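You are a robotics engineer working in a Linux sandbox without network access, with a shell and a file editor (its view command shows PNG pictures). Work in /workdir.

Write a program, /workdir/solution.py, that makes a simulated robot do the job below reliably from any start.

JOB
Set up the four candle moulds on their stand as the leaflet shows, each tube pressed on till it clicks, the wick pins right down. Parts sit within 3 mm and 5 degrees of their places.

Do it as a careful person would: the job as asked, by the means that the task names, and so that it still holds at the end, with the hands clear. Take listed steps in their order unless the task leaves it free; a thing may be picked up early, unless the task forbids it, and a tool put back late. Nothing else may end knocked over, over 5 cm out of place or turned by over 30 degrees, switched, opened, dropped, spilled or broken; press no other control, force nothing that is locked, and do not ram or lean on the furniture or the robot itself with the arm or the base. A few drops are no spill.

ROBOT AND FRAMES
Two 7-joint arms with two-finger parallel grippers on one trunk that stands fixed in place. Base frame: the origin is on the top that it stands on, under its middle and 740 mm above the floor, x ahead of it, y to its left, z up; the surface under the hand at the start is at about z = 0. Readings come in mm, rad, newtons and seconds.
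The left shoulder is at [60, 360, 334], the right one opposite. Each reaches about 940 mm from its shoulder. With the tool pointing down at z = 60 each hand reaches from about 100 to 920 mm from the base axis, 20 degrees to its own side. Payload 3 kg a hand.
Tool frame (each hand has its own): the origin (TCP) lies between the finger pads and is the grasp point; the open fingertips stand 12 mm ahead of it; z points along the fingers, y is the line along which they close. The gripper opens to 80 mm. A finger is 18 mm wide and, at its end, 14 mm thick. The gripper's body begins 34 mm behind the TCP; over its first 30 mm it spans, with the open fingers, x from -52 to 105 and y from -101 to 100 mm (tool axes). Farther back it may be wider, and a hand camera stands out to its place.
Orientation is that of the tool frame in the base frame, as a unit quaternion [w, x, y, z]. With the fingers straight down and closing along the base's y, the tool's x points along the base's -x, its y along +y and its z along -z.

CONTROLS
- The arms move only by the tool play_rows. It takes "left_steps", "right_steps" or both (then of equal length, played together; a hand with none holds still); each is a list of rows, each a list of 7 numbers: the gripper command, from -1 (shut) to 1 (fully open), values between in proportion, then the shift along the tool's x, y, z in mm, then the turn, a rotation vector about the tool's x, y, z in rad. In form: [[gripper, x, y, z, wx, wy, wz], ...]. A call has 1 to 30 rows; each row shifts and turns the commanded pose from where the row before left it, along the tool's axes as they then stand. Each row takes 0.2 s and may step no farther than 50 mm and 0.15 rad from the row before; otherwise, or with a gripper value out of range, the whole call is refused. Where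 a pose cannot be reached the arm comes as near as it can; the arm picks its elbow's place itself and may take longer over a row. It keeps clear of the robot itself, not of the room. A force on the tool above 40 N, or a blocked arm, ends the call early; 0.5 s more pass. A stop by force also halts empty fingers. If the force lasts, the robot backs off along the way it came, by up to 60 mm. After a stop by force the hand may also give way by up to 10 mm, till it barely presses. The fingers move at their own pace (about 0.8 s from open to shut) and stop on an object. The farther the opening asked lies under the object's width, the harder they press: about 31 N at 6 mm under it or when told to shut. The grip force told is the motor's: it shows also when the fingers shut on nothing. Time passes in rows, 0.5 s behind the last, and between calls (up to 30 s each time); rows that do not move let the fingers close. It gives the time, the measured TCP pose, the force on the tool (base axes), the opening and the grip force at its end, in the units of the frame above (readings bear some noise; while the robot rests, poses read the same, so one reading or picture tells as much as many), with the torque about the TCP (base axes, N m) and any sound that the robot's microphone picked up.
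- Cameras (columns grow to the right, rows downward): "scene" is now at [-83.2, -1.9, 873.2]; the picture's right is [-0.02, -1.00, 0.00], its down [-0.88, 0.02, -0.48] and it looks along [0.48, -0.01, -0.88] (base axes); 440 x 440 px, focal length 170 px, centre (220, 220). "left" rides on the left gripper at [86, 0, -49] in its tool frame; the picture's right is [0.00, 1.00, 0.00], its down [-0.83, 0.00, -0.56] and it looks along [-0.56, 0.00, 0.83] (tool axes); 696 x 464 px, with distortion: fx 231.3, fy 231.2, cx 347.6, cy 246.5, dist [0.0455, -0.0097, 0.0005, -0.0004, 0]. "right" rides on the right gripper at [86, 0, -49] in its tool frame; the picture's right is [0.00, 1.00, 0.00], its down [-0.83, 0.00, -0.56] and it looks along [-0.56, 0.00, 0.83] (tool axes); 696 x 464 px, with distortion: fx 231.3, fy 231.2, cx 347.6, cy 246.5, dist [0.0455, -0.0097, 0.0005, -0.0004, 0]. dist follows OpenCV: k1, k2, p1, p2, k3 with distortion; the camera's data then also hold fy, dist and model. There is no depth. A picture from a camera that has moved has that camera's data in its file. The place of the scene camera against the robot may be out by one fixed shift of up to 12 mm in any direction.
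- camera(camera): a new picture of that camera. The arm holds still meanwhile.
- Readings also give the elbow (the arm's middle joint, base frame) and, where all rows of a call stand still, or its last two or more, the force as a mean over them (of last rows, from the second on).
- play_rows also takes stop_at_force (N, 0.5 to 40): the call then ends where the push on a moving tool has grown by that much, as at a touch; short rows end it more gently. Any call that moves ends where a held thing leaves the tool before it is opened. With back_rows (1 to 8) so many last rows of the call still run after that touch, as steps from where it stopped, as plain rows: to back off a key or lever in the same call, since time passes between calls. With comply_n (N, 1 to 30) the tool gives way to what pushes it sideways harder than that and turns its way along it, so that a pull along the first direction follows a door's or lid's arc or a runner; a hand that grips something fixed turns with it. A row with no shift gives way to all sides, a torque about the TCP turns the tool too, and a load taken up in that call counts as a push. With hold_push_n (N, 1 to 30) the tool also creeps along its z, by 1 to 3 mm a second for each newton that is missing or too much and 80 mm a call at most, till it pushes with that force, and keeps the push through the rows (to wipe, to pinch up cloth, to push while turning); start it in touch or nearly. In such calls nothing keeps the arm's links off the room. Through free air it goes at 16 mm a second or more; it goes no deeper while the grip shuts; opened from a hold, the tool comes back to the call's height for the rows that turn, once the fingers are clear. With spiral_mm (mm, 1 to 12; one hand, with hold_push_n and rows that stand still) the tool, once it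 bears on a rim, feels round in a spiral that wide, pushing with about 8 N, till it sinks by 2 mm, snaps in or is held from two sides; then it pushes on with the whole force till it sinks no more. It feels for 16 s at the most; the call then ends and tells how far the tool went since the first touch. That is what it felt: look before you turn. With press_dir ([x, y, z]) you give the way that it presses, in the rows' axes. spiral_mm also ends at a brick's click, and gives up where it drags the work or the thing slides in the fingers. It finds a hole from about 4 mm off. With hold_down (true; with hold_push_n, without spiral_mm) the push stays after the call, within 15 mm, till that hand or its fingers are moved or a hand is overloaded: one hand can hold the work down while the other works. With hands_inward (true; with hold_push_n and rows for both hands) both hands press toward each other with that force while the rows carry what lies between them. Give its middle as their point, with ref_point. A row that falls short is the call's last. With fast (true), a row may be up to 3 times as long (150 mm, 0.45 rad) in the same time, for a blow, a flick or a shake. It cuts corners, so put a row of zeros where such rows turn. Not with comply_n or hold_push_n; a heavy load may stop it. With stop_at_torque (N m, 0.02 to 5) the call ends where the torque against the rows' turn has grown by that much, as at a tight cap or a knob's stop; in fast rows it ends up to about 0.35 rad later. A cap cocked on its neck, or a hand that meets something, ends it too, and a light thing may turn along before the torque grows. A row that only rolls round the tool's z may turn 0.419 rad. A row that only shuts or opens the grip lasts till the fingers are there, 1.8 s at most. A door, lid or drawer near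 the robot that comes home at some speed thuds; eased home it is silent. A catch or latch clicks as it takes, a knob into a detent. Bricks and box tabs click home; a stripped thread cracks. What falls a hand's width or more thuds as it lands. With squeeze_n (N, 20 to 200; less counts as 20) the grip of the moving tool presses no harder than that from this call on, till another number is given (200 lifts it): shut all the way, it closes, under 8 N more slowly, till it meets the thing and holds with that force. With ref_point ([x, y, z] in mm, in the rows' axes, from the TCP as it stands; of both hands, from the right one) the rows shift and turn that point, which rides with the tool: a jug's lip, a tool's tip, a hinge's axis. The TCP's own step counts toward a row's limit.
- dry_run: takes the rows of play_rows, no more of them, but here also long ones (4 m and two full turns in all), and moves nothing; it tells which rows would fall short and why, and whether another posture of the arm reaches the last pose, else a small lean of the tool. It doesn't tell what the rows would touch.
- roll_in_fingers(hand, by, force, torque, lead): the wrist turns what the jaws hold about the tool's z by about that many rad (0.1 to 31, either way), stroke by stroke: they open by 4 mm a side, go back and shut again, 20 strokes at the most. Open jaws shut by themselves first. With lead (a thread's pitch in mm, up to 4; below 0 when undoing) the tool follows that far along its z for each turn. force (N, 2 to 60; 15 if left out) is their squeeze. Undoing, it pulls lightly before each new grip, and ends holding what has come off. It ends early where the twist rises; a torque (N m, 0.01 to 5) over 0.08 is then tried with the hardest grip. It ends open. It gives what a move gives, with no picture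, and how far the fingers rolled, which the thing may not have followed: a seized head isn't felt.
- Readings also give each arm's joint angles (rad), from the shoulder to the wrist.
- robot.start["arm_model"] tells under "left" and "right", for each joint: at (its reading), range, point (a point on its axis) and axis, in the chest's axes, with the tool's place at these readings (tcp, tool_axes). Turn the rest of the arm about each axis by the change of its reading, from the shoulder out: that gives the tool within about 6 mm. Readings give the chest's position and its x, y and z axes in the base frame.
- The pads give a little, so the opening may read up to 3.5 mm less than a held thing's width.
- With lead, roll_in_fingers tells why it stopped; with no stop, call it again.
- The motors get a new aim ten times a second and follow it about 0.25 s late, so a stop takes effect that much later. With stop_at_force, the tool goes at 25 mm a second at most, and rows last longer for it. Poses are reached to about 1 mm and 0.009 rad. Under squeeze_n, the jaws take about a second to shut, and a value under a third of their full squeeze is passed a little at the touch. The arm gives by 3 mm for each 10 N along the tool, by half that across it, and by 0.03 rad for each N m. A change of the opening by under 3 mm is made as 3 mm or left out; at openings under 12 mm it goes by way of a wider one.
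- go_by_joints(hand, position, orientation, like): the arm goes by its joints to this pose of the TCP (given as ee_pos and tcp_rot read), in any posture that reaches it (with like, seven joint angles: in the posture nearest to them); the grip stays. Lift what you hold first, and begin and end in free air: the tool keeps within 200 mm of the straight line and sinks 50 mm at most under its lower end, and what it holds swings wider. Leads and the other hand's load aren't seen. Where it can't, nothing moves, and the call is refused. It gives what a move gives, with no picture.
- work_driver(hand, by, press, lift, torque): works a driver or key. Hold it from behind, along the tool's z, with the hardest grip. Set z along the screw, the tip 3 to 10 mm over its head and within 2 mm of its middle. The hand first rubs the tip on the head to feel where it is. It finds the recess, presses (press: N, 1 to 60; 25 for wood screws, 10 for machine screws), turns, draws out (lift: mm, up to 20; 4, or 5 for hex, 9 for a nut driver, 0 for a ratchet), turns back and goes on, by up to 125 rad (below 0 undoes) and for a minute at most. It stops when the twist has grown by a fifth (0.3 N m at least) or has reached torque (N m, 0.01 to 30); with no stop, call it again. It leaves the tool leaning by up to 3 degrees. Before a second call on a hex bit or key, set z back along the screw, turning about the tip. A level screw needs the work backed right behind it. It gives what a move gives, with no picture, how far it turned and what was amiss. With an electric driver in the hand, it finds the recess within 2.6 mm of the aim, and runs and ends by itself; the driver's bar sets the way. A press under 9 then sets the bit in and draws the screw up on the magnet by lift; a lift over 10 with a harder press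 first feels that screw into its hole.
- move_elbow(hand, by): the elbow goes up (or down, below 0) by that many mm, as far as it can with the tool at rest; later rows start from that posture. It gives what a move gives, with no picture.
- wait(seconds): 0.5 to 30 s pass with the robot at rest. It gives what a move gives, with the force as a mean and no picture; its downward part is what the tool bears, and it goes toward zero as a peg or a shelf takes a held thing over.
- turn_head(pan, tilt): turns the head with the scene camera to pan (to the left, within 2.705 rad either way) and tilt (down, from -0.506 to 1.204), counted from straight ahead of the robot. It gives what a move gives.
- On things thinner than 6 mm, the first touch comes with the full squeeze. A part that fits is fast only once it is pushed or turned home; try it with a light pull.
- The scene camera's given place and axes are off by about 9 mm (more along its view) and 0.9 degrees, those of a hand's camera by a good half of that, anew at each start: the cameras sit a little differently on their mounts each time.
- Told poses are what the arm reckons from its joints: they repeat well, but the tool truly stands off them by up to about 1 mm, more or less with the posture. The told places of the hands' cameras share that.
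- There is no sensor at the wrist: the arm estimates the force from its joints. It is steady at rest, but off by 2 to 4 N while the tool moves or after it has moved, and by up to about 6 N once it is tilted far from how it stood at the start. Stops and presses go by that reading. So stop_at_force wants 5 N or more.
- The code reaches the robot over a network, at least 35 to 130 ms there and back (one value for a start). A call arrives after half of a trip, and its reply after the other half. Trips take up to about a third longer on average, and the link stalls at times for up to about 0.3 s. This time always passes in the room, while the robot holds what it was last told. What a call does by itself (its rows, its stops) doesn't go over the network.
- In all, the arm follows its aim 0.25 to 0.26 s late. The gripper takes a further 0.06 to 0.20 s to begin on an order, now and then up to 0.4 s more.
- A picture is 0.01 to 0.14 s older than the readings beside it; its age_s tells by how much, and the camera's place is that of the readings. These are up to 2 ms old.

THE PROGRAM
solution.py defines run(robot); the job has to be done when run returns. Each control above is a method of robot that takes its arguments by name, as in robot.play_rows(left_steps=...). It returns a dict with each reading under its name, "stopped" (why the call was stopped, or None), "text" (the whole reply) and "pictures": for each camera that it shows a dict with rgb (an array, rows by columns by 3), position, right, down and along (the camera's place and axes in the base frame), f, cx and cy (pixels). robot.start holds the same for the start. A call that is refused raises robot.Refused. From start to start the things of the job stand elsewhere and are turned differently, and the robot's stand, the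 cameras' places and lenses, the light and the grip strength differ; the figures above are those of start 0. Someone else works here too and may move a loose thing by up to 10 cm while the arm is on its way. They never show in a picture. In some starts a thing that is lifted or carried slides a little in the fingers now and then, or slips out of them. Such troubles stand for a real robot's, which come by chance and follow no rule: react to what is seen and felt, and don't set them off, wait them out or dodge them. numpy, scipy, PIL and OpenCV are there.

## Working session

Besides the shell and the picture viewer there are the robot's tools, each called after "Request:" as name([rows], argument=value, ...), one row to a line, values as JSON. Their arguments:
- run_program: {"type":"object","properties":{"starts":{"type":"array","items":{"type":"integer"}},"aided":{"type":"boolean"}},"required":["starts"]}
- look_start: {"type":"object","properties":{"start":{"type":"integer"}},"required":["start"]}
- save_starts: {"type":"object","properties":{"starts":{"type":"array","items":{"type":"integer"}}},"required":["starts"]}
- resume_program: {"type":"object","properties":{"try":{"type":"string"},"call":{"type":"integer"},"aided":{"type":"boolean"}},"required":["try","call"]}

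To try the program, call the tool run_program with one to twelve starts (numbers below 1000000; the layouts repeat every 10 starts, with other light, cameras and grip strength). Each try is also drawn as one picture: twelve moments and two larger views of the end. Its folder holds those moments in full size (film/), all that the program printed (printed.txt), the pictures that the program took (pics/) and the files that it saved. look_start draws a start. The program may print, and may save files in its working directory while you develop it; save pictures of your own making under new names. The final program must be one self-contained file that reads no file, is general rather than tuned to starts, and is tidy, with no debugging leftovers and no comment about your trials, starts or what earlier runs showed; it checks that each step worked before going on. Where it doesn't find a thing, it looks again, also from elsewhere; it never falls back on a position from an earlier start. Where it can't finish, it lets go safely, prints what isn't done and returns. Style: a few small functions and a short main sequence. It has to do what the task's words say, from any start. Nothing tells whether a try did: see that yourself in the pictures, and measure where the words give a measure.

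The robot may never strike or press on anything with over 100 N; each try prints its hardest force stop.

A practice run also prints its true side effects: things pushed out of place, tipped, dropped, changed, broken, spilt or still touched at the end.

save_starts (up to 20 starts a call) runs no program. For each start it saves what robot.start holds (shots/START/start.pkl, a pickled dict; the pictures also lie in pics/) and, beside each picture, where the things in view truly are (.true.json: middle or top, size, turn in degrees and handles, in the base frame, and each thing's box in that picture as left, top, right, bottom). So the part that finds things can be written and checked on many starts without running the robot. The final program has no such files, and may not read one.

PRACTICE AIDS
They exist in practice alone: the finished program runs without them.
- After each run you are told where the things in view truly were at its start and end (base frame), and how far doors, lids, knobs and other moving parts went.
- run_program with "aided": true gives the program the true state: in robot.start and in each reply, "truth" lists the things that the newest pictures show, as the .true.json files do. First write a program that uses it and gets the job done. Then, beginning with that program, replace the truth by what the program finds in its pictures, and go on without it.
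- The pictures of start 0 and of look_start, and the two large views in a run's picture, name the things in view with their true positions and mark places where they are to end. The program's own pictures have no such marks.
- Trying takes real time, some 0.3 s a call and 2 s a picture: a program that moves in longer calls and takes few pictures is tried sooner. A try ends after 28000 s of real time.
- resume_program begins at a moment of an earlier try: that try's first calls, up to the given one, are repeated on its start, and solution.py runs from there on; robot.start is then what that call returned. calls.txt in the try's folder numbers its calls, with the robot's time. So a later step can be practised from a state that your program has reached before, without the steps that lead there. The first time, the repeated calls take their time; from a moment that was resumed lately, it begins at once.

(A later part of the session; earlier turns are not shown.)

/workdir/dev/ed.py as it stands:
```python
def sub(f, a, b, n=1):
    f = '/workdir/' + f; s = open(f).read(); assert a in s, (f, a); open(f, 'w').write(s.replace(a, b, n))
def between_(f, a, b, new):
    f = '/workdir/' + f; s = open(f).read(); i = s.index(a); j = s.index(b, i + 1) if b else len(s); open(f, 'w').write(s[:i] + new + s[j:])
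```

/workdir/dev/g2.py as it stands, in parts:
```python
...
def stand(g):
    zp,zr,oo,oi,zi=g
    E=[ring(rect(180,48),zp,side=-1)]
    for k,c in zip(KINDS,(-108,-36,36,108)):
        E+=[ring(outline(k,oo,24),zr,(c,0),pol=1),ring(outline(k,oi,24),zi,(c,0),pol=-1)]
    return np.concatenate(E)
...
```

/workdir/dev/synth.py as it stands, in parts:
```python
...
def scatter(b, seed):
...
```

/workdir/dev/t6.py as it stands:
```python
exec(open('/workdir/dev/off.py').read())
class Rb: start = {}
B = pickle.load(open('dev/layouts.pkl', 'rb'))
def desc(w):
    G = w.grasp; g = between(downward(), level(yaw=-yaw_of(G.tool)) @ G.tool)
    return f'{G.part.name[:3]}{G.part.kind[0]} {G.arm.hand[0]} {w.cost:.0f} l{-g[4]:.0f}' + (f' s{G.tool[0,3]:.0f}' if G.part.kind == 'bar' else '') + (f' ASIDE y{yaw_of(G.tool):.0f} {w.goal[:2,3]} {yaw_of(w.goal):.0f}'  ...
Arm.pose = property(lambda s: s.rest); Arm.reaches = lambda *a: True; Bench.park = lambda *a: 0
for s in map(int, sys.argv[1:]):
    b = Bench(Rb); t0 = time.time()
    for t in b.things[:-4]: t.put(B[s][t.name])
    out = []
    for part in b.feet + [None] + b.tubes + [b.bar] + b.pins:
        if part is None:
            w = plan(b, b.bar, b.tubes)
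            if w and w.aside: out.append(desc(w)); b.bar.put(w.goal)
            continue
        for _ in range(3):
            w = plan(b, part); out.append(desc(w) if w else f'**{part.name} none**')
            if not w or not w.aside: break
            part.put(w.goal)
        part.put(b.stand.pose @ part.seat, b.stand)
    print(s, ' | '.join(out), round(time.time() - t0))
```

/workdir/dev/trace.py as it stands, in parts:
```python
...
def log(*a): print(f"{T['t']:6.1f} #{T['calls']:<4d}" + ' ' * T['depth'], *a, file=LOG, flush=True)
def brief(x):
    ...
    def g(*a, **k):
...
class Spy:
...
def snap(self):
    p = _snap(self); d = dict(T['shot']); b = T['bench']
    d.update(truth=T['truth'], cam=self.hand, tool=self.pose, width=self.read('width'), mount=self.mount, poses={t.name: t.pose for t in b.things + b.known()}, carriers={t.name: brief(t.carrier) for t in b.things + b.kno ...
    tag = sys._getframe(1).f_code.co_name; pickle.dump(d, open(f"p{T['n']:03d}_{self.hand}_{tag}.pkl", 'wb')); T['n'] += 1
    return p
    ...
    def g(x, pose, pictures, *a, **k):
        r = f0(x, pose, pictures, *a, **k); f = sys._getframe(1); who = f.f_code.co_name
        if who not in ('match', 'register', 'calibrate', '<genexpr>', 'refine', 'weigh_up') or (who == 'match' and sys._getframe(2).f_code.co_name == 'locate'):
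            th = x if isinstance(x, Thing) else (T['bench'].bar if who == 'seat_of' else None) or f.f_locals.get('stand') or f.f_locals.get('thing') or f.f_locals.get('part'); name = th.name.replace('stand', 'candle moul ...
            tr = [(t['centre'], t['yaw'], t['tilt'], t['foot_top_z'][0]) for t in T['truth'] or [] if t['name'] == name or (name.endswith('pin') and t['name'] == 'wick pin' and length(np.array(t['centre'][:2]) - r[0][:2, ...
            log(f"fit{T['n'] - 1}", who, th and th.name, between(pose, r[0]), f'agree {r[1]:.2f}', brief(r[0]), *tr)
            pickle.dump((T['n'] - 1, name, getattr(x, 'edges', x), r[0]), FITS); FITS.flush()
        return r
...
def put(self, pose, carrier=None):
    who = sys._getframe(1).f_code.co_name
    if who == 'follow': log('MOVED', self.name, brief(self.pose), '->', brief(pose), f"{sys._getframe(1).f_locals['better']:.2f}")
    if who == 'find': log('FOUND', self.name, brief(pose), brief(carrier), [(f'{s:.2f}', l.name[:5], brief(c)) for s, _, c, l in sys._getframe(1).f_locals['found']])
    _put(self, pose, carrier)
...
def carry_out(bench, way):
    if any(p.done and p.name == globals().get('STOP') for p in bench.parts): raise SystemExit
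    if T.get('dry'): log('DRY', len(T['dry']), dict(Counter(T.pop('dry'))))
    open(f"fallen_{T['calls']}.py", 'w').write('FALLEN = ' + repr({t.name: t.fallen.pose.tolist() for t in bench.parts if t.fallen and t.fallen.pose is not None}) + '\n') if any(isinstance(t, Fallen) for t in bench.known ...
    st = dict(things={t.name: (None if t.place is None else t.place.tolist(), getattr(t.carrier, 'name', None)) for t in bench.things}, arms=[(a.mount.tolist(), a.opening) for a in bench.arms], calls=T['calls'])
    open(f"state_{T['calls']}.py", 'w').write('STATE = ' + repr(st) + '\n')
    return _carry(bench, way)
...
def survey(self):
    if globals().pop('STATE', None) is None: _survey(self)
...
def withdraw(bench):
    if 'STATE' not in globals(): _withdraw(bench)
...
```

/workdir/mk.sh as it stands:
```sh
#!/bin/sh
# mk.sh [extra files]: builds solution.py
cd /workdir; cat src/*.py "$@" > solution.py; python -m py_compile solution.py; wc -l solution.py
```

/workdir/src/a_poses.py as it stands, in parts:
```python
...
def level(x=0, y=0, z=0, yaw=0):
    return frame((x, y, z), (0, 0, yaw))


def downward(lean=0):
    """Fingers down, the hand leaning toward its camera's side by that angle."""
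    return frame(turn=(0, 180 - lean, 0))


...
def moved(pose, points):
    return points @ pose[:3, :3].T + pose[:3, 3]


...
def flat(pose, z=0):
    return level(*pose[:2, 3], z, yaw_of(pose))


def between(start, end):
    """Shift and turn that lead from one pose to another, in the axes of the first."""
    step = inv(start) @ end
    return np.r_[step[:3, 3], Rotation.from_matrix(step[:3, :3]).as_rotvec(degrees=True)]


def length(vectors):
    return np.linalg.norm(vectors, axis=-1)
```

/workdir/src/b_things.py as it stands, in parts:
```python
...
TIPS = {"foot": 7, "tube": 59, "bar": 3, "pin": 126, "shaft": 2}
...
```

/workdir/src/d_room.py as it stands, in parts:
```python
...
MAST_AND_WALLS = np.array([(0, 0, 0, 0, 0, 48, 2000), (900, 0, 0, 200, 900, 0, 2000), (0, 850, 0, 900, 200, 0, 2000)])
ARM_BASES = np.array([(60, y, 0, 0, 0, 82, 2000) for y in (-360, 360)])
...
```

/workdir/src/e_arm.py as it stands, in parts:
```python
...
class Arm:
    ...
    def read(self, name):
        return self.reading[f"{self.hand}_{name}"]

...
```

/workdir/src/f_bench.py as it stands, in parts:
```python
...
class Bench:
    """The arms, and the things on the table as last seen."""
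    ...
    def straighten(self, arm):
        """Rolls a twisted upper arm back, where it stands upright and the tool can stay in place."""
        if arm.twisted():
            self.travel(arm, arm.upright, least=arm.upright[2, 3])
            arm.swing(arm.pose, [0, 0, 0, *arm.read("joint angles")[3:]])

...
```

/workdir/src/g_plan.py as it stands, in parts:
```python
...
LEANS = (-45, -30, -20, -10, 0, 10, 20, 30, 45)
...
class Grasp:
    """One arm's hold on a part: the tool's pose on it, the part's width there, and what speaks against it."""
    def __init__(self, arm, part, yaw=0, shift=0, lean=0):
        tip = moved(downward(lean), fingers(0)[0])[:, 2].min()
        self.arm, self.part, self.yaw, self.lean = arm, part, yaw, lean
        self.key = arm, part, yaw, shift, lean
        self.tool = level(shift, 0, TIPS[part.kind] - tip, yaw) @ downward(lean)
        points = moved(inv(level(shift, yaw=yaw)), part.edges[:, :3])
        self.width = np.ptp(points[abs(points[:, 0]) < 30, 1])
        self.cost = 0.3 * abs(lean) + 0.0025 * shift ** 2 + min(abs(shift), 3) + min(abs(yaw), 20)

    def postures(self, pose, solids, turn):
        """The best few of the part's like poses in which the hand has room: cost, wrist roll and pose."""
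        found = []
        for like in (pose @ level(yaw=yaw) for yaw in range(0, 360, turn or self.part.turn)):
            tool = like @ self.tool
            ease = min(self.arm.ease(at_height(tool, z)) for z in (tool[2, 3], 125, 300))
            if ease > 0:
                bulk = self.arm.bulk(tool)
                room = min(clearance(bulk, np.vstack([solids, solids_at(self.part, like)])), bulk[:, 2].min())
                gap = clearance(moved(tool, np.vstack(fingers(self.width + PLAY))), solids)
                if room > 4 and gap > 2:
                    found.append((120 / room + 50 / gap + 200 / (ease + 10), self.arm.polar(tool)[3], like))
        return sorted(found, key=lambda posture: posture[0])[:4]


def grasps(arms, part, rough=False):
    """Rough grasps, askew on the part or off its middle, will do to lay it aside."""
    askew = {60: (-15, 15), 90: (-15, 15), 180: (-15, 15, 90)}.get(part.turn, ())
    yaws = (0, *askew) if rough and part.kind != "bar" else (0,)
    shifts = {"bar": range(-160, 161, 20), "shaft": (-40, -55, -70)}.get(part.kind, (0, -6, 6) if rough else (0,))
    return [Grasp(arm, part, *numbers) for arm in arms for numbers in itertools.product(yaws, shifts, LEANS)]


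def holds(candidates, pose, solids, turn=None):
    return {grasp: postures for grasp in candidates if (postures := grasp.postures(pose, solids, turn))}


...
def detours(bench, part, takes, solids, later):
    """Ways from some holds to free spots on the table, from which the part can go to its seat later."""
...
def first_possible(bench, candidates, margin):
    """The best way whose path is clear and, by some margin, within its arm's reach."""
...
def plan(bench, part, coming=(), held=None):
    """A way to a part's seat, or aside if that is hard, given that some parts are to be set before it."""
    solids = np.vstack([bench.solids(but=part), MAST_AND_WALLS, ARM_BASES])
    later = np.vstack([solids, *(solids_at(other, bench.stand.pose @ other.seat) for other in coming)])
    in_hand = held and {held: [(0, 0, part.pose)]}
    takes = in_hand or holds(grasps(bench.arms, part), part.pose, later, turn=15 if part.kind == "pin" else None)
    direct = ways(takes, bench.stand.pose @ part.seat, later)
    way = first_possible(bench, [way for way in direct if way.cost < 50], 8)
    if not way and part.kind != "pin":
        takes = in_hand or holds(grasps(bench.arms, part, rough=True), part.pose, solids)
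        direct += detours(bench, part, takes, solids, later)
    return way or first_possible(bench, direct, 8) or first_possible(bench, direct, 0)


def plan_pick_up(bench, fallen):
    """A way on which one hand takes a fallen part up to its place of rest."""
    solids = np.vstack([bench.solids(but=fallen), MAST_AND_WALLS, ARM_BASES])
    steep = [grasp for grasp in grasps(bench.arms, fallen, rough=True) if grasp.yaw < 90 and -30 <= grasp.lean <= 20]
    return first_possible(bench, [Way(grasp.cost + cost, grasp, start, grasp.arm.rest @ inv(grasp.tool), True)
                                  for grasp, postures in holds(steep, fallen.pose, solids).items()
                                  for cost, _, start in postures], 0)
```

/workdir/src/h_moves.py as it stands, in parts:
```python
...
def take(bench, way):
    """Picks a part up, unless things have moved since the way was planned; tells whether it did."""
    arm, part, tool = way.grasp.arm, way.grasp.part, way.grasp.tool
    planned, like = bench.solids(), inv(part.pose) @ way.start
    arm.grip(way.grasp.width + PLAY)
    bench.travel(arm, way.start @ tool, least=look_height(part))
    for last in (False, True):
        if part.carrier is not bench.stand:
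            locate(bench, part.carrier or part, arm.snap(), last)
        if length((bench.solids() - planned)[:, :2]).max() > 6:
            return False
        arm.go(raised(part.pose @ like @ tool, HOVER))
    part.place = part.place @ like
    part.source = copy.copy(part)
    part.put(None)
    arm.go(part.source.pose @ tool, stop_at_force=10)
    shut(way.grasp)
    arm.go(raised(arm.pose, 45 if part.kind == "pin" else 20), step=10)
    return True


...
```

```bash
cd /workdir; python - <<'EOF'
exec(open('dev/ed.py').read())
between_('src/g_plan.py', '        self.cost = 0.3', '\n    def postures', '''        square = min(part.turn, 90)
        askew = min(yaw % square, -yaw % square) + min(abs(yaw), 10)
        self.cost = 0.3 * abs(lean) + 75 * (shift / abs(part.edges[:, 0]).max()) ** 2 + askew
''')
between_('src/g_plan.py', 'def grasps(', 'def holds', '''def grasps(arms, part, rough=False):
    """Rough grasps, askew on a foot or tube or off its middle, will do to lay it aside."""
    yaws, shifts = (0,), {"bar": range(-160, 161, 20), "shaft": (-40, -55, -70)}.get(part.kind, (0,))
    if rough and part.kind in ("foot", "tube"):
        yaws, shifts = [yaw for yaw in range(-75, 91, 15) if -part.turn < 2 * yaw <= part.turn], range(-12, 13, 6)
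    return [Grasp(arm, part, *numbers) for arm in arms for numbers in itertools.product(yaws, shifts, LEANS)]


''')
sub('src/g_plan.py', '''if grasp.yaw < 90 and -30 <= grasp.lean <= 20]''', '''
             if abs(grasp.yaw) <= 15 and -30 <= grasp.lean <= 20]''')
sub('src/g_plan.py', 'rough=True) \n', 'rough=True)\n')
sub('src/h_moves.py', '''        if length((bench.solids() - planned)[:, :2]).max() > 6:
            return False''', '''        if max(length(between(way.start, part.pose @ like)), *length((bench.solids() - planned)[:, :2])) > 6:
            return False''')
EOF
sed -n 1,62p src/g_plan.py | tail -50; time python dev/t6.py 0 4 8
cat > /tmp/x.py <<'EOF'
_grasps = grasps
TESTS = [(3, 45, 12, 0), (1, 45, 0, 0), (1, 30, -12, -20), (2, 30, 6, 10), (0, 0, 12, 20), (3, -30, -12, 20), (1, -30, 12, 10), (3, 90, -12, 10), (0, 0, -12, 0), (7, 45, 12, 0), (5, 45, 6, 0), (4, 0, 12, 0)]
def set_up(bench):
    global grasps
    withdraw(bench); bench.survey()
    while TESTS:
        k, *numbers = TESTS.pop(0); part = (bench.feet + bench.tubes)[k]; log('TEST', part.name, numbers)
        for _ in range(3):
            for arm in bench.arms: bench.straighten(arm)
            solids = np.vstack([bench.solids(but=part), MAST_AND_WALLS, ARM_BASES])
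            takes = holds([Grasp(a, part, *numbers) for a in bench.arms], part.pose, solids)
            way = first_possible(bench, detours(bench, part, takes, solids, solids), 8)
            if not way: log('NO WAY'); break
            old = part.source; carry_out(bench, way)
            if part.source is not old:
                way.grasp.arm.snap(); log('AFTER', brief(part.pose), 'width', way.grasp.width, [(t['centre'], t['yaw'], t['tilt']) for t in T['truth'] if t['name'] == part.name]); break
EOF
./mk.sh dev/trace.py /tmp/x.py
```

```text
        tip = moved(downward(lean), fingers(0)[0])[:, 2].min()
        self.arm, self.part, self.yaw, self.lean = arm, part, yaw, lean
        self.key = arm, part, yaw, shift, lean
        self.tool = level(shift, 0, TIPS[part.kind] - tip, yaw) @ downward(lean)
        points = moved(inv(level(shift, yaw=yaw)), part.edges[:, :3])
        self.width = np.ptp(points[abs(points[:, 0]) < 30, 1])
        square = min(part.turn, 90)
        askew = min(yaw % square, -yaw % square) + min(abs(yaw), 10)
        self.cost = 0.3 * abs(lean) + 75 * (shift / abs(part.edges[:, 0]).max()) ** 2 + askew

    def postures(self, pose, solids, turn):
        """The best few of the part's like poses in which the hand has room: cost, wrist roll and pose."""
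        found = []
        for like in (pose @ level(yaw=yaw) for yaw in range(0, 360, turn or self.part.turn)):
            tool = like @ self.tool
            ease = min(self.arm.ease(at_height(tool, z)) for z in (tool[2, 3], 125, 300))
            if ease > 0:
                bulk = self.arm.bulk(tool)
                room = min(clearance(bulk, np.vstack([solids, solids_at(self.part, like)])), bulk[:, 2].min())
                gap = clearance(moved(tool, np.vstack(fingers(self.width + PLAY))), solids)
                if room > 4 and gap > 2:
                    found.append((120 / room + 50 / gap + 200 / (ease + 10), self.arm.polar(tool)[3], like))
        return sorted(found, key=lambda posture: posture[0])[:4]


def grasps(arms, part, rough=False):
    """Rough grasps, askew on a foot or tube or off its middle, will do to lay it aside."""
    yaws, shifts = (0,), {"bar": range(-160, 161, 20), "shaft": (-40, -55, -70)}.get(part.kind, (0,))
    if rough and part.kind in ("foot", "tube"):
        yaws, shifts = [yaw for yaw in range(-75, 91, 15) if -part.turn < 2 * yaw <= part.turn], range(-12, 13, 6)
    return [Grasp(arm, part, *numbers) for arm in arms for numbers in itertools.product(yaws, shifts, LEANS)]


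def holds(candidates, pose, solids, turn=None):
    return {grasp: postures for grasp in candidates if (postures := grasp.postures(pose, solids, turn))}


def ways(takes, goal, solids, aside=False):
    """The ways from some holds to a goal in one grasp, the best first."""
    found = [Way(grasp.cost + take + give + 0.02 * abs(new_roll - roll), grasp, start, end, aside)
             for grasp, gives in holds(takes, goal, solids).items()
             for (take, roll, start), (give, new_roll, end) in itertools.product(takes[grasp], gives)]
    return sorted(found, key=lambda way: way.cost)


def detours(bench, part, takes, solids, later):
    """Ways from some holds to free spots on the table, from which the part can go to its seat later."""
    finals = holds(grasps(bench.arms, part), bench.stand.pose @ part.seat, later)
    spots = [level(x, y, 0, yaw) for x in range(120, 540, 40) for y in range(-440, 441, 40)
             for yaw in range(0, part.turn, 45)]
0 rouf r 41 l-30 | squf r 40 l10 | hexf l 26 l-10 | ovaf l 47 l20 | wicb r 55 l-0 s-20 ASIDE y-0 [200. 200.] 45 | rout l 35 l20 | squt r 21 l-10 | hext l 18 l-0 | ovat l 33 l10 | wicb r 27 l-0 s-40 | roup l 28 l-0 | squp l 26 l-0 | hexp l 26 l-0 | ovap l 26 l-0 20
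4 rouf r 27 l-10 | squf r 44 l20 | hexf l 30 l10 | ovaf r 106 l20 ASIDE y90 [360. 360.] 45 | ovaf l 46 l20 | wicb l 82 l-0 s-80 ASIDE y-0 [440.  80.] -90 | rout l 43 l30 | squt r 15 l-0 | hext l 18 l-0 | ovat r 23 l-0 | wicb r 31 l-0 s40 | roup l 31 l-10 | squp l 27 l-0 | hexp l 26 l-0 | ovap l 25 l-0 27
8 rouf r 27 l10 | squf r 22 l-0 | hexf l 30 l-0 | ovaf r 120 l30 ASIDE y90 [400. 200.] -0 | ovaf l 48 l20 | rout l 27 l-20 | squt l 21 l-10 | hext l 22 l-0 | ovat l 36 l10 | wicb l 60 l-20 s-100 | roup l 31 l-10 | squp l 26 l-0 | hexp l 25 l-0 | ovap l 25 l-0 53
1336 solution.py
real	1m40.487s
user	1m38.797s
sys	0m1.767s
```

Request:
run_program(starts=[1,2], aided=true)

```text
start 1: the program ran to its end; ended at 481 s after 354 calls; force stops 0; side effects: none; picture: runs/030_start1/film.png
truly, at the start (base frame, mm): candle mould stand middle [301.0, 39.0, 70.0], turned -98.0 degrees; round foot middle [363.0, 272.0, 13.0], turned -105.0 degrees; hexagonal foot middle [352.0, 385.0, 13.0], turned -109.0 degrees; wick pin middle [471.0, 410.0, 77.0], turned -87.0 degrees; wick pin middle [473.0, 370.0, 77.0], turned -88.0 degrees; wick pin middle [475.0, 330.0, 77.0], turned -87.0 degrees; wick pin middle [477.0, 290.0, 77.0], turned -87.0 degrees; round tube middle [146.0, -242.0, 40.0], turned -71.0 degrees; square tube middle [452.0, -275.0, 40.0], turned -98.0 degrees; hexagonal tube middle [276.0, -227.0, 40.0], turned -103.0 degrees; oval tube middle [365.0, -220.0, 40.0], turned -113.0 degrees; leaflet middle [588.0, 21.0, 133.0], turned -76.0 degrees; pin block middle [473.0, 349.0, 25.0], turned -87.0 degrees
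truly, at the end (base frame, mm): candle mould stand middle [301.0, 39.0, 70.0], turned -98.0 degrees; round foot middle [441.0, -39.0, 13.0], turned -120.0 degrees; square foot middle [257.0, 264.0, 13.0], turned -95.0 degrees; wick bar middle [179.0, 91.0, 7.0], turned -86.0 degrees; wick pin middle [475.0, 330.0, 77.0], turned -87.0 degrees; wick pin middle [477.0, 290.0, 77.0], turned -87.0 degrees; round tube middle [146.0, -242.0, 40.0], turned -71.0 degrees; square tube middle [451.0, -274.0, 40.0], turned -98.0 degrees; hexagonal tube middle [276.0, -227.0, 40.0], turned -103.0 degrees; oval tube middle [365.0, -220.0, 40.0], turned -113.0 degrees; pin block middle [473.0, 349.0, 25.0], turned -87.0 degrees; square candle middle [660.0, -510.0, 41.0], turned -70.0 degrees; hexagonal candle middle [660.0, -430.0, 41.0], turned -90.0 degrees
Trouble: the right hand did not get where it should.
Trouble: the left hand did not get where it should.
Trouble: the right hand did not get where it should.
Not set up: wick bar, round foot, square foot, hexagonal foot, oval foot, round tube, square tube, hexagonal tube, oval tube, round mould's pin, square mould's pin, hexagonal mould's pin, oval mould's pin.

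start 2: the program ran to its end; ended at 516 s after 376 calls; force stops 0; side effects: none; picture: runs/030_start2/film.png
truly, at the start (base frame, mm): candle mould stand middle [307.0, 25.0, 70.0], turned -87.0 degrees; round foot middle [351.0, 264.0, 13.0], turned -104.0 degrees; hexagonal foot middle [347.0, 364.0, 13.0], turned -76.0 degrees; wick pin middle [477.0, 359.0, 77.0], turned -103.0 degrees; wick pin middle [468.0, 320.0, 77.0], turned -103.0 degrees; wick pin middle [459.0, 281.0, 77.0], turned -103.0 degrees; wick pin middle [450.0, 242.0, 77.0], turned -103.0 degrees; round tube middle [207.0, -250.0, 40.0], turned -121.0 degrees; square tube middle [368.0, -354.0, 40.0], turned -84.0 degrees; hexagonal tube middle [296.0, -221.0, 40.0], turned -96.0 degrees; oval tube middle [372.0, -269.0, 40.0], turned -61.0 degrees; leaflet middle [584.0, -72.0, 133.0], turned -76.0 degrees; pin block middle [463.0, 300.0, 25.0], turned -103.0 degrees
truly, at the end (base frame, mm): candle mould stand middle [307.0, 25.0, 70.0], turned -87.0 degrees; round foot middle [399.0, 38.0, 13.0], turned -112.0 degrees; square foot middle [513.0, -366.0, 13.0], turned 163.0 degrees; hexagonal foot middle [347.0, 364.0, 13.0], turned -76.0 degrees; wick bar middle [154.0, 40.0, 7.0], turned -94.0 degrees; wick pin middle [468.0, 320.0, 77.0], turned -103.0 degrees; wick pin middle [459.0, 281.0, 77.0], turned -103.0 degrees; wick pin middle [450.0, 242.0, 77.0], turned -103.0 degrees; round tube middle [207.0, -250.0, 40.0], turned -121.0 degrees; square tube middle [370.0, -356.0, 40.0], turned -83.0 degrees; hexagonal tube middle [296.0, -221.0, 40.0], turned -96.0 degrees; oval tube middle [405.0, -276.0, 40.0], turned -66.0 degrees; pin block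 middle [463.0, 300.0, 25.0], turned -103.0 degrees; square candle middle [660.0, -510.0, 41.0], turned -70.0 degrees; hexagonal candle middle [660.0, -430.0, 41.0], turned -90.0 degrees
Trouble: the right hand did not get where it should.
Trouble: the oval tube was not gripped.
Trouble: the square tube was not gripped.
Not set up: wick bar, round foot, square foot, hexagonal foot, oval foot, round tube, square tube, hexagonal tube, oval tube, round mould's pin, square mould's pin, hexagonal mould's pin, oval mould's pin.
```

```bash
cd /workdir; for s in 1 2; do grep 'TEST\|AFTER\|NO WAY\|RAISED\|FAILED\|grip .* 0 =>\|weigh\|MOVED\|~.*force\|carry_out' runs/030_start$s/log.txt | cut -c14-260; echo; done
```

```text
TEST oval foot [45, 12, 0]
NO WAY
TEST square foot [45, 0, 0]
NO WAY
TEST square foot [30, -12, -20]
NO WAY
TEST hexagonal foot [30, 6, 10]
carry_out  <hexagonal foot left cost 99 lean 10 shift 6 askew 30 [345.9 382.1  20.4]@-139.0 -> [354.2 441.6  20.4]@-165.0 ASIDE>
 grip left 0 => 52.10
  fit12 weigh [ 1.3 -2.6  0.7 -0.2  0.1  0.3] [359.  443.3  48.3]@165.9 ([359.0, 443.0], 48.0, -134.0, 0)
AFTER [360.5 439.7   0. ]@164.9 width 49.53665309646989 [([361.0, 440.0, 13.0], -136.0, 0)]
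TEST round foot [0, 12, 20]
NO WAY
TEST oval foot [-30, -12, 20]
NO WAY
TEST square foot [-30, 12, 10]
NO WAY
TEST oval foot [90, -12, 10]
carry_out  <oval foot right cost 91 lean 10 shift -12 askew 90 [251.2 385.1  20.4]@162.8 -> [400.  -68.   20.4]@-0.0 ASIDE>
 GO FAILED right [251.1 385.7  20.4]@163.2 [-0.7 -1.5 -8.9  0.7  0.4 -0. ] [0.932, 1.244, 0.611, 1.047, -0.494, 0.986, -1.401] [0.8, -1.1, 0.7] []
RAISED in carry_out NotDone('the right hand did not get where it should')
 GO FAILED right [480.2 173.5 317.7]@122.4 [-296.3   79.2   64.9   -6.    -2.4  -40.3] [0.911, 0.946, 0.742, 0.916, -0.417, 1.417, -1.389] [-0.3, -0.8, -1.2] ['right hand out of reach, approached as far as the arm can: row 1 (row 1: the arm would 
TEST round foot [0, -12, 0]
carry_out  <round foot right cost 64 lean -0 shift -12 askew -0 [353.1 264.5  19. ]@33.4 -> [428.4 -43.1  19. ]@15.0 ASIDE>
 grip right 0 => 47.20
  fit28 weigh [ 0.6 -1.3  0.5  0.1  0.1 -1. ] [440.4 -41.7  87.9]@13.7 ([440.0, -41.0], 87.0, -121.0, 0)
AFTER [441. -40.   0.]@15.1 width 50.00897384420563 [([441.0, -39.0, 13.0], -120.0, 0)]
TEST oval tube [45, 12, 0]
carry_out  <oval tube left cost 107 lean -0 shift 12 askew 45 [ 359.9 -231.7   71. ]@-68.1 -> [ 400. -212.   71.]@-45.0 ASIDE>
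 GO FAILED left [ 359.7 -230.9   71. ]@-68.4 [ -0.9   0.4 -20.3   0.2   0.    0.2] [0.784, 0.702, 0.351, 1.745, -0.328, 0.752, 0.103] [0.7, 0.3, -1.7] []
RAISED in carry_out NotDone('the left hand did not get where it should')
TEST square tube [45, 6, 0]
carry_out  <square tube right cost 90 lean -0 shift 6 askew 45 [ 458.  -277.4   71. ]@36.9 -> [ 486. -240.   71.]@45.0 ASIDE>
 GO FAILED right [ 458.4 -277.9   71. ]@36.9 [  0.1  -0.3 -21.7   0.2  -0.3   0.1] [0.248, 0.119, -0.042, 2.705, 0.014, 0.311, -0.449] [0.6, 1.3, 0.7] []
RAISED in carry_out NotDone('the right hand did not get where it should')
TEST round tube [0, 12, 0]
NO WAY

TEST oval foot [45, 12, 0]
NO WAY
TEST square foot [45, 0, 0]
NO WAY
TEST square foot [30, -12, -20]
NO WAY
TEST hexagonal foot [30, 6, 10]
NO WAY
TEST round foot [0, 12, 20]
carry_out  <round foot right cost 69 lean 20 shift 12 askew -0 [362.7 269.4  21.4]@22.3 -> [411.6  43.1  21.4]@15.0 ASIDE>
 grip right 0 => 47.20
  fit12 weigh [ 0.8  0.7  0.5  0.  -0.4 -0.4] [401.1  40.5 121.1]@14.4 ([400.0, 39.0], 121.0, -112.0, 0)
AFTER [400.3  40.8   0. ]@15.0 width 50.00897384420563 [([399.0, 39.0, 13.0], -112.0, 0)]
TEST oval foot [-30, -12, 20]
NO WAY
TEST square foot [-30, 12, 10]
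carry_out  <square foot right cost 109 lean 10 shift 12 askew -30 [216.6 271.8  20.4]@159.6 -> [ 520.  -348.    20.4]@60.0 ASIDE>
 grip right 0 => 45.70
  fit16 weigh [-1.   0.6 -1.3 -0.1 -0.6 -0.4] [ 519.4 -360.7  224.1]@89.6 ([513.0, -367.0], 226.0, 163.0, 0)
AFTER [ 520.3 -360.     0. ]@89.9 width 56.69498951393886 [([513.0, -366.0, 13.0], 163.0, 0)]
TEST oval foot [90, -12, 10]
carry_out  <oval foot right cost 103 lean 10 shift -12 askew 90 [236.3 352.2  20.4]@153.4 -> [ 428.  -440.    20.4]@90.0 ASIDE>
 GO FAILED right [234.7 352.1  20.4]@152.4 [-0.9 -1.7 -8.8  0.3  0.  -0.1] [1.141, 0.988, 0.208, 1.381, -0.002, 0.749, -1.407] [-1.4, 0.0, 1.0] []
RAISED in carry_out NotDone('the right hand did not get where it should')
TEST round foot [0, -12, 0]
carry_out  <round foot left cost 60 lean -0 shift -12 askew -0 [388.3  40.8  19. ]@0.0 -> [388.  40.  19.]@-0.0 ASIDE>
 grip left 0 => 47.90
  fit32 weigh [0.  0.6 0.5 0.3 0.4 0.4] [400.2  40.3  48.8]@0.4 ([399.0, 39.0], 48.0, -111.0, 1)
AFTER [400.1  39.7   0. ]@-0.1 width 50.00897384420563 [([399.0, 38.0, 13.0], -112.0, 0)]
TEST oval tube [45, 12, 0]
carry_out  <oval tube left cost 107 lean -0 shift 12 askew 45 [ 365.9 -257.5   71. ]@163.8 -> [ 400. -228.   71.]@135.0 ASIDE>
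 grip left 0 => 0.00
RAISED in carry_out NotDone('the oval tube was not gripped')
TEST square tube [45, 6, 0]
carry_out  <square tube right cost 100 lean -0 shift 6 askew 45 [ 373.  -352.4   71. ]@51.1 -> [ 446. -400.   71.]@45.0 ASIDE>
 grip right 0 => 59.00
RAISED in carry_out NotDone('the square tube was not gripped')
TEST round tube [0, 12, 0]
NO WAY
```

```bash
cd /workdir; python - <<'EOF'
exec(open('dev/ed.py').read())
between_('src/g_plan.py', '        self.tool = level(shift', '\n    def postures', '''        self.tool = level(yaw=yaw) @ level(shift, 0, TIPS[part.kind] - tip) @ downward(lean)
        askew = min(turn % min(part.turn, 90) for turn in (yaw, -yaw))
        points = moved(inv(flat(self.tool)), part.edges[:, :3])
        self.width = np.ptp(points[abs(points[:, 0]) < 30, 1]) + askew / 8      # with the corners
        self.cost = 0.3 * abs(lean) + 75 * (shift / abs(part.edges[:, 0]).max()) ** 2 + askew + min(abs(yaw), 10)
''')
EOF
cat > /tmp/t.py <<'EOF'
__name__ = 'x'; exec(open('/workdir/dev/t7.py').read())
for seed, name in ((53, 'oval foot'), (62, 'oval foot'), (82, 'square foot'), (91, 'oval foot')):
    b = Bench(Rb); scatter(b, seed); part = next(p for p in b.parts if p.name == name)
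    for p in b.feet:
        if p is not part: p.put(b.stand.pose @ p.seat, b.stand)
    solids = np.vstack([b.solids(but=part), MAST_AND_WALLS, ARM_BASES])
    takes = holds(grasps(b.arms, part, True), part.pose, solids)
    print(seed, name, len(takes), sorted([(round(p[0][0] + g.cost), g.arm.hand[0], *g.key[2:], round(g.width)) for g, p in takes.items()])[:6])
EOF
python /tmp/t.py
python - <<'EOF'
s = open('/tmp/x.py').read()
s = s.replace("takes = holds([Grasp(a, part, *numbers) for a in bench.arms], part.pose, solids)", "takes = holds([Grasp(a, part, y * numbers[0], z * numbers[1], l) for a in bench.arms for y in (1, -1) for z in (1, -1) for l in LEANS if abs(l) >= numbers[2]], part.pose, solids)")
s = s.replace(s.split('\n')[1], "TESTS = [(0, 0, 12, 0), (2, 30, 12, 10), (1, 45, 0, 0), (3, 45, 12, 0), (1, 30, 12, 0), (3, 30, 6, 20), (1, 45, 12, 20), (3, 90, 12, 10), (3, 60, 12, 10), (7, 45, 12, 0), (5, 45, 6, 0), (4, 0, 12, 0)]")
open('/tmp/x.py', 'w').write(s)
EOF
./mk.sh dev/trace.py /tmp/x.py
```

```text
53 oval foot 92 [(31, 'r', 0, -6, -10, 40), (31, 'r', 0, 6, 10, 40), (33, 'r', 0, 0, -10, 40), (33, 'r', 0, 0, 10, 40), (48, 'r', 0, -12, -10, 40), (48, 'r', 0, 12, 10, 40)]
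62 oval foot 9 [(76, 'l', -15, 12, -10, 43), (86, 'l', -30, 12, 0, 48), (88, 'l', -45, 0, 0, 54), (91, 'l', -30, 0, -10, 48), (94, 'l', -45, 6, 0, 54), (98, 'l', 60, -12, 30, 56)]
82 square foot 21 [(68, 'r', 30, 0, -10, 60), (70, 'r', 30, 6, 0, 60), (71, 'r', -30, 0, 0, 60), (74, 'l', 30, 0, -10, 60), (75, 'r', 30, 6, -10, 60), (77, 'r', 30, 12, 0, 60)]
91 oval foot 2 [(59, 'r', 75, 0, 10, 57), (68, 'r', 75, -6, 10, 57)]
1335 solution.py
```

Request:
run_program(starts=[1,5], aided=true)

```text
start 1: the program ran to its end; ended at 800 s after 587 calls; force stops 0; side effects: none; picture: runs/031_start1/film.png
truly, at the start (base frame, mm): candle mould stand middle [301.0, 39.0, 70.0], turned -98.0 degrees; round foot middle [363.0, 272.0, 13.0], turned -105.0 degrees; hexagonal foot middle [352.0, 385.0, 13.0], turned -109.0 degrees; wick pin middle [471.0, 410.0, 77.0], turned -87.0 degrees; wick pin middle [473.0, 370.0, 77.0], turned -88.0 degrees; wick pin middle [475.0, 330.0, 77.0], turned -87.0 degrees; wick pin middle [477.0, 290.0, 77.0], turned -87.0 degrees; round tube middle [146.0, -242.0, 40.0], turned -71.0 degrees; square tube middle [452.0, -275.0, 40.0], turned -98.0 degrees; hexagonal tube middle [276.0, -227.0, 40.0], turned -103.0 degrees; oval tube middle [365.0, -220.0, 40.0], turned -113.0 degrees; leaflet middle [588.0, 21.0, 133.0], turned -76.0 degrees; pin block middle [473.0, 349.0, 25.0], turned -87.0 degrees
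truly, at the end (base frame, mm): candle mould stand middle [301.0, 39.0, 70.0], turned -98.0 degrees; round foot middle [400.0, 1.0, 13.0], turned -113.0 degrees; oval foot middle [462.0, -63.0, 13.0], turned 42.0 degrees; wick bar middle [179.0, 91.0, 7.0], turned -86.0 degrees; round tube middle [160.0, -160.0, 40.0], turned -92.0 degrees; square tube middle [479.0, -238.0, 40.0], turned -90.0 degrees; hexagonal tube middle [276.0, -227.0, 40.0], turned -103.0 degrees; oval tube middle [355.0, -196.0, 40.0], turned -67.0 degrees; pin block middle [473.0, 349.0, 25.0], turned -87.0 degrees; square candle middle [660.0, -510.0, 41.0], turned -70.0 degrees; hexagonal candle middle [660.0, -430.0, 41.0], turned -90.0 degrees
Trouble: the hexagonal foot was not gripped.
Trouble: a part slipped out of the right hand.
Trouble: the oval foot was not gripped.
Trouble: the oval tube was not gripped.
Not set up: wick bar, round foot, square foot, hexagonal foot, oval foot, round tube, square tube, hexagonal tube, oval tube, round mould's pin, square mould's pin, hexagonal mould's pin, oval mould's pin.

start 5: the program ran to its end; ended at 689 s after 475 calls; force stops 0; side effects: none; picture: runs/031_start5/film.png
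truly, at the start (base frame, mm): candle mould stand middle [265.0, 39.0, 70.0], turned -94.0 degrees; round foot middle [311.0, 288.0, 13.0], turned -92.0 degrees; square foot middle [222.0, 287.0, 13.0], turned -72.0 degrees; hexagonal foot middle [314.0, 397.0, 13.0], turned -74.0 degrees; wick bar middle [141.0, 56.0, 7.0], turned -97.0 degrees; wick pin middle [451.0, 377.0, 77.0], turned -104.0 degrees; wick pin middle [442.0, 339.0, 77.0], turned -104.0 degrees; wick pin middle [432.0, 300.0, 77.0], turned -104.0 degrees; wick pin middle [423.0, 261.0, 77.0], turned -104.0 degrees; round tube middle [296.0, -308.0, 40.0], turned -107.0 degrees; square tube middle [409.0, -276.0, 40.0], turned -85.0 degrees; hexagonal tube middle [185.0, -210.0, 40.0], turned -123.0 degrees; oval tube middle [335.0, -206.0, 40.0], turned -84.0 degrees; leaflet middle [575.0, -87.0, 133.0], turned -90.0 degrees; pin block middle [436.0, 318.0, 25.0], turned -104.0 degrees
truly, at the end (base frame, mm): candle mould stand middle [265.0, 39.0, 70.0], turned -94.0 degrees; round foot middle [354.0, 325.0, 13.0], turned 17.0 degrees; square foot middle [400.0, 80.0, 13.0], turned -180.0 degrees; hexagonal foot middle [400.0, 439.0, 13.0], turned 45.0 degrees; oval foot middle [156.0, 312.0, 13.0], turned -177.0 degrees; wick bar middle [141.0, 56.0, 7.0], turned -97.0 degrees; wick pin middle [451.0, 377.0, 77.0], turned -104.0 degrees; wick pin middle [442.0, 339.0, 77.0], turned -104.0 degrees; wick pin middle [432.0, 300.0, 77.0], turned -104.0 degrees; round tube middle [321.0, -280.0, 40.0], turned -96.0 degrees; square tube middle [440.0, -399.0, 40.0], turned -90.0 degrees; hexagonal tube middle [185.0, -210.0, 40.0], turned -123.0 degrees; oval tube middle [362.0, -203.0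, 40.0], turned -71.0 degrees; pin block middle [436.0, 318.0, 25.0], turned -104.0 degrees; square candle middle [610.0, -510.0, 41.0], turned -70.0 degrees; hexagonal candle middle [610.0, -430.0, 41.0], turned -90.0 degrees
Trouble: the round foot was not gripped.
Trouble: the oval foot was not gripped.
Not set up: wick bar, round foot, square foot, hexagonal foot, oval foot, round tube, square tube, hexagonal tube, oval tube, round mould's pin, square mould's pin, hexagonal mould's pin, oval mould's pin.
```

```bash
cd /workdir; for s in 1 5; do grep 'TEST\|AFTER\|NO WAY\|RAISED\|FAILED\|grip .* 0 =>\|MOVED\|LOSS\|carry_out' runs/031_start$s/log.txt | cut -c14-200 | sed 's/ *carry_out *<//; s/-> .*//; s/width [0-9.]*//; s/RAISED in carry_out NotDone//' | tr '\n' '|' | sed 's/TEST[^|]*|/\n/g'; echo; done
```

```text
round foot right cost 60 lean -0 shift 12 askew -0 [373.2 275.8  19. ]@22.2 | grip right 0 => 48.50|AFTER [400.2  -0.2   0. ]@14.8  [([400.0, 1.0, 13.0], -113.0, 0)]|
hexagonal foot left cost 107 lean -20 shift -10 askew -30 [339.  387.2  21.4]@-19.1 | grip left 0 => 0.00|('the hexagonal foot was not gripped')|
NO WAY|
oval foot right cost 136 lean 10 shift -8 askew 45 [258.9 385.1  20.4]@118.1 | grip right 0 => 42.20|   LOSS 10.3 s after grip at [260.7, 385.6, 20.5] truth []|  RAISED in lower NotDone('a part slipped out of the right hand')|
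square foot right cost 111 lean -0 shift 10 askew -30 [265.6 255.3  19. ]@-34.6 | grip right 0 => 46.20|AFTER [279.9 319.4   0. ]@0.1  [([272.0, 320.0, 13.0], -105.0, 0)]|
oval foot left cost 109 lean 20 shift -5 askew -30 [444.8 -24.7  21.4]@-4.7 | grip left 0 => 41.20|AFTER [439.8 -80.9   0. ]@-0.1  [([441.0, -81.0, 13.0], -9.0, 0)]|
square foot right cost 136 lean 20 shift -8 askew 45 [288.4 310.9  21.4]@135.1 |square foot left cost 139 lean -30 shift 8 askew -45 [286.3 324.5  21.9]@31.6 | grip left 0 => 61.10|AFTER [279.8 320.    0. ]@44.9  [([281.0, 320.0, 13.0], -135.0, 0)]|
NO WAY|
oval foot left cost 119 lean -20 shift 6 askew 60 [433.7 -91.3  21.4]@-120.1 |oval foot left cost 114 lean -10 shift 6 askew 60 [433.5 -90.7  20.4]@-128.4 | grip left 0 => 0.00|('the oval foot was not gripped')|
oval tube left cost 105 lean -0 shift 8 askew 45 [ 369.7 -231.6   71. ]@-68.0 | grip left 0 => 0.00|('the oval tube was not gripped')|
square tube right cost 90 lean -0 shift 4 askew 45 [ 457.7 -272.5   71. ]@37.1 | grip right 0 => 58.70|AFTER [ 480.  -239.6    0. ]@-0.4  [([479.0, -238.0, 40.0], -90.0, 0)]|
round tube left cost 69 lean 20 shift -12 askew -0 [ 151.5 -232.3   73.4]@-112.9 | grip left 0 => 46.50|AFTER [ 159.6 -160.3    0. ]@-135.1  [([160.0, -160.0, 40.0], -92.0, 0)]|

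round foot right cost 60 lean -0 shift -12 askew -0 [301.4 279.3  19. ]@37.7 | grip right 0 => 0.00|('the round foot was not gripped')|
hexagonal foot left cost 111 lean -20 shift 10 askew 30 [322.6 386.6  21.4]@-43.7 | grip left 0 => 51.70|AFTER [399.6 439.1   0. ]@45.2  [([400.0, 439.0, 13.0], 45.0, 0)]|
square foot right cost 113 lean 10 shift 0 askew 45 [222.5 286.   20.4]@152.6 | grip right 0 => 61.10|AFTER [399.4 160.1   0. ]@-0.2  [([400.0, 160.0, 13.0], 179.0, 0)]|
oval foot left cost 152 lean -45 shift 8 askew -45 [225.8 407.5  21.8]@17.3 | MOVED oval foot [214.7 404.8   0. ]@-117.9 |oval foot left cost 152 lean -45 shift 8 askew -45 [222.5 397.2  21.8]@16.5 | MOVED oval foot [211.  393.8   0. ]@-118.5 |oval foot right cost 162 lean 30 shift -8 askew -45 [198.  316.5  21.9]@-170.6 | grip right 0 => 0.00|('the oval foot was not gripped')|
square foot right cost 94 lean -0 shift -10 askew 30 [389.  154.2  19. ]@29.8 | grip right 0 => 45.50|AFTER [399.3  40.1   0. ]@0.4  [([409.0, 41.0, 13.0], -165.0, 0)]|
NO WAY|
square foot right cost 117 lean -20 shift 8 askew -45 [390.8  48.5  21.4]@135.4 |square foot right cost 115 lean -20 shift 8 askew 45 [395.1  45.5  21.4]@147.9 |square foot right cost 115 lean -20 shift 8 askew 45 [401.1  45.4  21.4]@150.2 | grip right 0 => 61.10|AFTER [400.  80.   0.]@90.1  [([400.0, 80.0, 13.0], -180.0, 0)]|
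NO WAY|
NO WAY|
oval tube left cost 106 lean -0 shift 8 askew 45 [ 326.8 -198.9   71. ]@141.0 | grip left 0 => 36.40|AFTER [ 360.5 -199.9    0. ]@89.6  [([362.0, -203.0, 40.0], -71.0, 0)]|
square tube right cost 93 lean -0 shift 4 askew 45 [ 414.3 -280.6   71. ]@-39.9 | grip right 0 => 58.80|AFTER [ 440.  -400.2    0. ]@-90.2  [([440.0, -399.0, 40.0], -90.0, 0)]|
round tube left cost 58 lean -0 shift -12 askew -0 [ 306.8 -301.9   71. ]@-146.3 | grip left 0 => 46.00|AFTER [ 320.4 -280.1    0. ]@-135.1  [([321.0, -280.0, 40.0], -96.0, 0)]|
```

```bash
cd /workdir; python - <<'EOF'
exec(open('dev/ed.py').read())
sub('src/g_plan.py', ', range(-12, 13, 6)', ', (0, -6, 6)')
EOF
cp /tmp/x.py dev/oddgrasps.py; echo 'SEEDS = [53, 62, 82, 91] + list(range(107, 173)); SPLIT = 470' > /tmp/x.py; ./mk.sh dev/synth.py /tmp/x.py
```

```text
1229 solution.py
```

Request:
run_program(starts=[0,1], aided=true)

```text
start 0: the program ran to its end; ended at 1636 s after 1869 calls; force stops 0; side effects: none; picture: runs/032_start0/film.png
truly, at the start (base frame, mm): candle mould stand middle [322.0, 34.0, 70.0], turned -88.0 degrees; round foot middle [466.0, 178.0, 13.0], turned -63.0 degrees; square foot middle [297.0, 291.0, 13.0], turned -84.0 degrees; hexagonal foot middle [345.0, 366.0, 13.0], turned -77.0 degrees; oval foot middle [412.0, 369.0, 13.0], turned -86.0 degrees; wick bar middle [203.0, 129.0, 7.0], turned -95.0 degrees; wick pin middle [564.0, 365.0, 77.0], turned -122.0 degrees; wick pin middle [543.0, 331.0, 77.0], turned -122.0 degrees; wick pin middle [522.0, 296.0, 77.0], turned -122.0 degrees; wick pin middle [501.0, 262.0, 77.0], turned -122.0 degrees; round tube middle [192.0, -282.0, 40.0], turned -105.0 degrees; square tube middle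 [365.0, -338.0, 40.0], turned -111.0 degrees; hexagonal tube middle [227.0, -177.0, 40.0], turned -87.0 degrees; oval tube middle [246.0, -287.0, 40.0], turned -84.0 degrees; leaflet middle [552.0, -106.0, 133.0], turned -89.0 degrees; pin block middle [531.0, 313.0, 25.0], turned -122.0 degrees
truly, at the end (base frame, mm): candle mould stand middle [322.0, 34.0, 70.0], turned -88.0 degrees; round foot middle [466.0, 178.0, 13.0], turned -63.0 degrees; square foot middle [297.0, 291.0, 13.0], turned -84.0 degrees; hexagonal foot middle [345.0, 366.0, 13.0], turned -77.0 degrees; oval foot middle [412.0, 369.0, 13.0], turned -86.0 degrees; wick bar middle [203.0, 129.0, 7.0], turned -95.0 degrees; wick pin middle [564.0, 365.0, 77.0], turned -122.0 degrees; wick pin middle [543.0, 331.0, 77.0], turned -122.0 degrees; wick pin middle [522.0, 296.0, 77.0], turned -122.0 degrees; wick pin middle [501.0, 262.0, 77.0], turned -122.0 degrees; round tube middle [192.0, -282.0, 40.0], turned -105.0 degrees; square tube middle [365.0, -338.0, 40.0], turned -111.0 degrees; hexagonal tube middle [227.0, -177.0, 40.0], turned -87.0 degrees; oval tube middle [246.0, -287.0, 40.0], turned -84.0 degrees; pin block middle [531.0, 313.0, 25.0], turned -122.0 degrees; square candle middle [660.0, -510.0, 41.0], turned -70.0 degrees

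start 1: the program ran to its end; ended at 1761 s after 1791 calls; force stops 0; side effects: none; picture: runs/032_start1/film.png
truly, at the start (base frame, mm): candle mould stand middle [301.0, 39.0, 70.0], turned -98.0 degrees; round foot middle [363.0, 272.0, 13.0], turned -105.0 degrees; hexagonal foot middle [352.0, 385.0, 13.0], turned -109.0 degrees; wick pin middle [471.0, 410.0, 77.0], turned -87.0 degrees; wick pin middle [473.0, 370.0, 77.0], turned -88.0 degrees; wick pin middle [475.0, 330.0, 77.0], turned -87.0 degrees; wick pin middle [477.0, 290.0, 77.0], turned -87.0 degrees; round tube middle [146.0, -242.0, 40.0], turned -71.0 degrees; square tube middle [452.0, -275.0, 40.0], turned -98.0 degrees; hexagonal tube middle [276.0, -227.0, 40.0], turned -103.0 degrees; oval tube middle [365.0, -220.0, 40.0], turned -113.0 degrees; leaflet middle [588.0, 21.0, 133.0], turned -76.0 degrees; pin block middle [473.0, 349.0, 25.0], turned -87.0 degrees
truly, at the end (base frame, mm): candle mould stand middle [301.0, 39.0, 70.0], turned -98.0 degrees; round foot middle [363.0, 272.0, 13.0], turned -105.0 degrees; hexagonal foot middle [352.0, 385.0, 13.0], turned -109.0 degrees; wick pin middle [471.0, 410.0, 77.0], turned -87.0 degrees; wick pin middle [473.0, 370.0, 77.0], turned -88.0 degrees; wick pin middle [475.0, 330.0, 77.0], turned -87.0 degrees; wick pin middle [477.0, 290.0, 77.0], turned -87.0 degrees; round tube middle [146.0, -242.0, 40.0], turned -71.0 degrees; square tube middle [452.0, -275.0, 40.0], turned -98.0 degrees; hexagonal tube middle [276.0, -227.0, 40.0], turned -103.0 degrees; oval tube middle [365.0, -220.0, 40.0], turned -113.0 degrees; pin block middle [473.0, 349.0, 25.0], turned -87.0 degrees; square candle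 middle [660.0, -510.0, 41.0], turned -70.0 degrees; hexagonal candle middle [660.0, -430.0, 41.0], turned -90.0 degrees
```

```bash
cd /workdir; cat runs/032_start*/synth.txt | wc -l; cat runs/032_start*/synth.txt | grep '\*\*\|^[5-9][0-9] ' | sort -n | cut -c1-260
```

```text
70
53 roufR29 squfR20 hexfR27 ovafR125> ovafL47 wicbL64> routL30 squtR17 hextL21 ovatL22 wicbR16 roupL33 squpL27 hexpL25 ovapL24 36
62 roufR27 squfR41 hexfL63 ovafL147> ovafL48 routL22 squtL36 hextR18 ovatR26 wicbL31 roupL30 squpL26 hexpL25 ovapL23 16
82 roufR32 squfR98> squfR19 hexfR54 ovafR96> ovafR65> ovafL48 routL26 squtL22 hextL32 ovatR23 wicbL41 roupL27 squpL25 hexpL24 ovapL23 42
91 roufL44 squfR28 hexfL27 ovafR125> ovafR65> ovafL48 wicbR62> routR25 squtR15 hextL16 ovatL41 wicbR21 roupL34 squpL28 hexpL26 ovapL24 44
107 roufR30 squfR22 hexfL27 ovafR109> ovafR97> ovafR97> ovafR97> ovafR97> ovafR97> ovafR97> ovafR97> ovafR97> ovafR97> ovafR97> ovafR97> **LOOP wicbR47> routL25 squtL22 hextL17 ovatR77> ovatL24 wicbR24 roupL28 squpL26 hexpL26 ovapL25 93
161 roufR31 squfR30 hexfR25 ovafL90> ovafL55 **[('wick bar', 213.0, 52.0, -96.0)] routR20 squtL21 hextL27 ovatL24 **[('wick bar', 213.0, 52.0, -96.0)] roupL30 squpL26 hexpL25 ovapL23 20
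164 roufR28 squfL49 hexfR33 ovafL44 **[('wick bar', 132.0, -30.0, -79.0)] routR21 squtL42 hextL77 ovatL21 **[('wick bar', 132.0, -30.0, -79.0)] roupL31 squpL27 hexpL25 ovapL24 41
172 roufR49 squfR23 hexfL32 **[('oval foot', 157.0, 264.0, -104.0)] routR23 squtR16 hextL21 ovatL48 wicbL60 roupL34 squpL28 hexpL26 ovapL24 67
```

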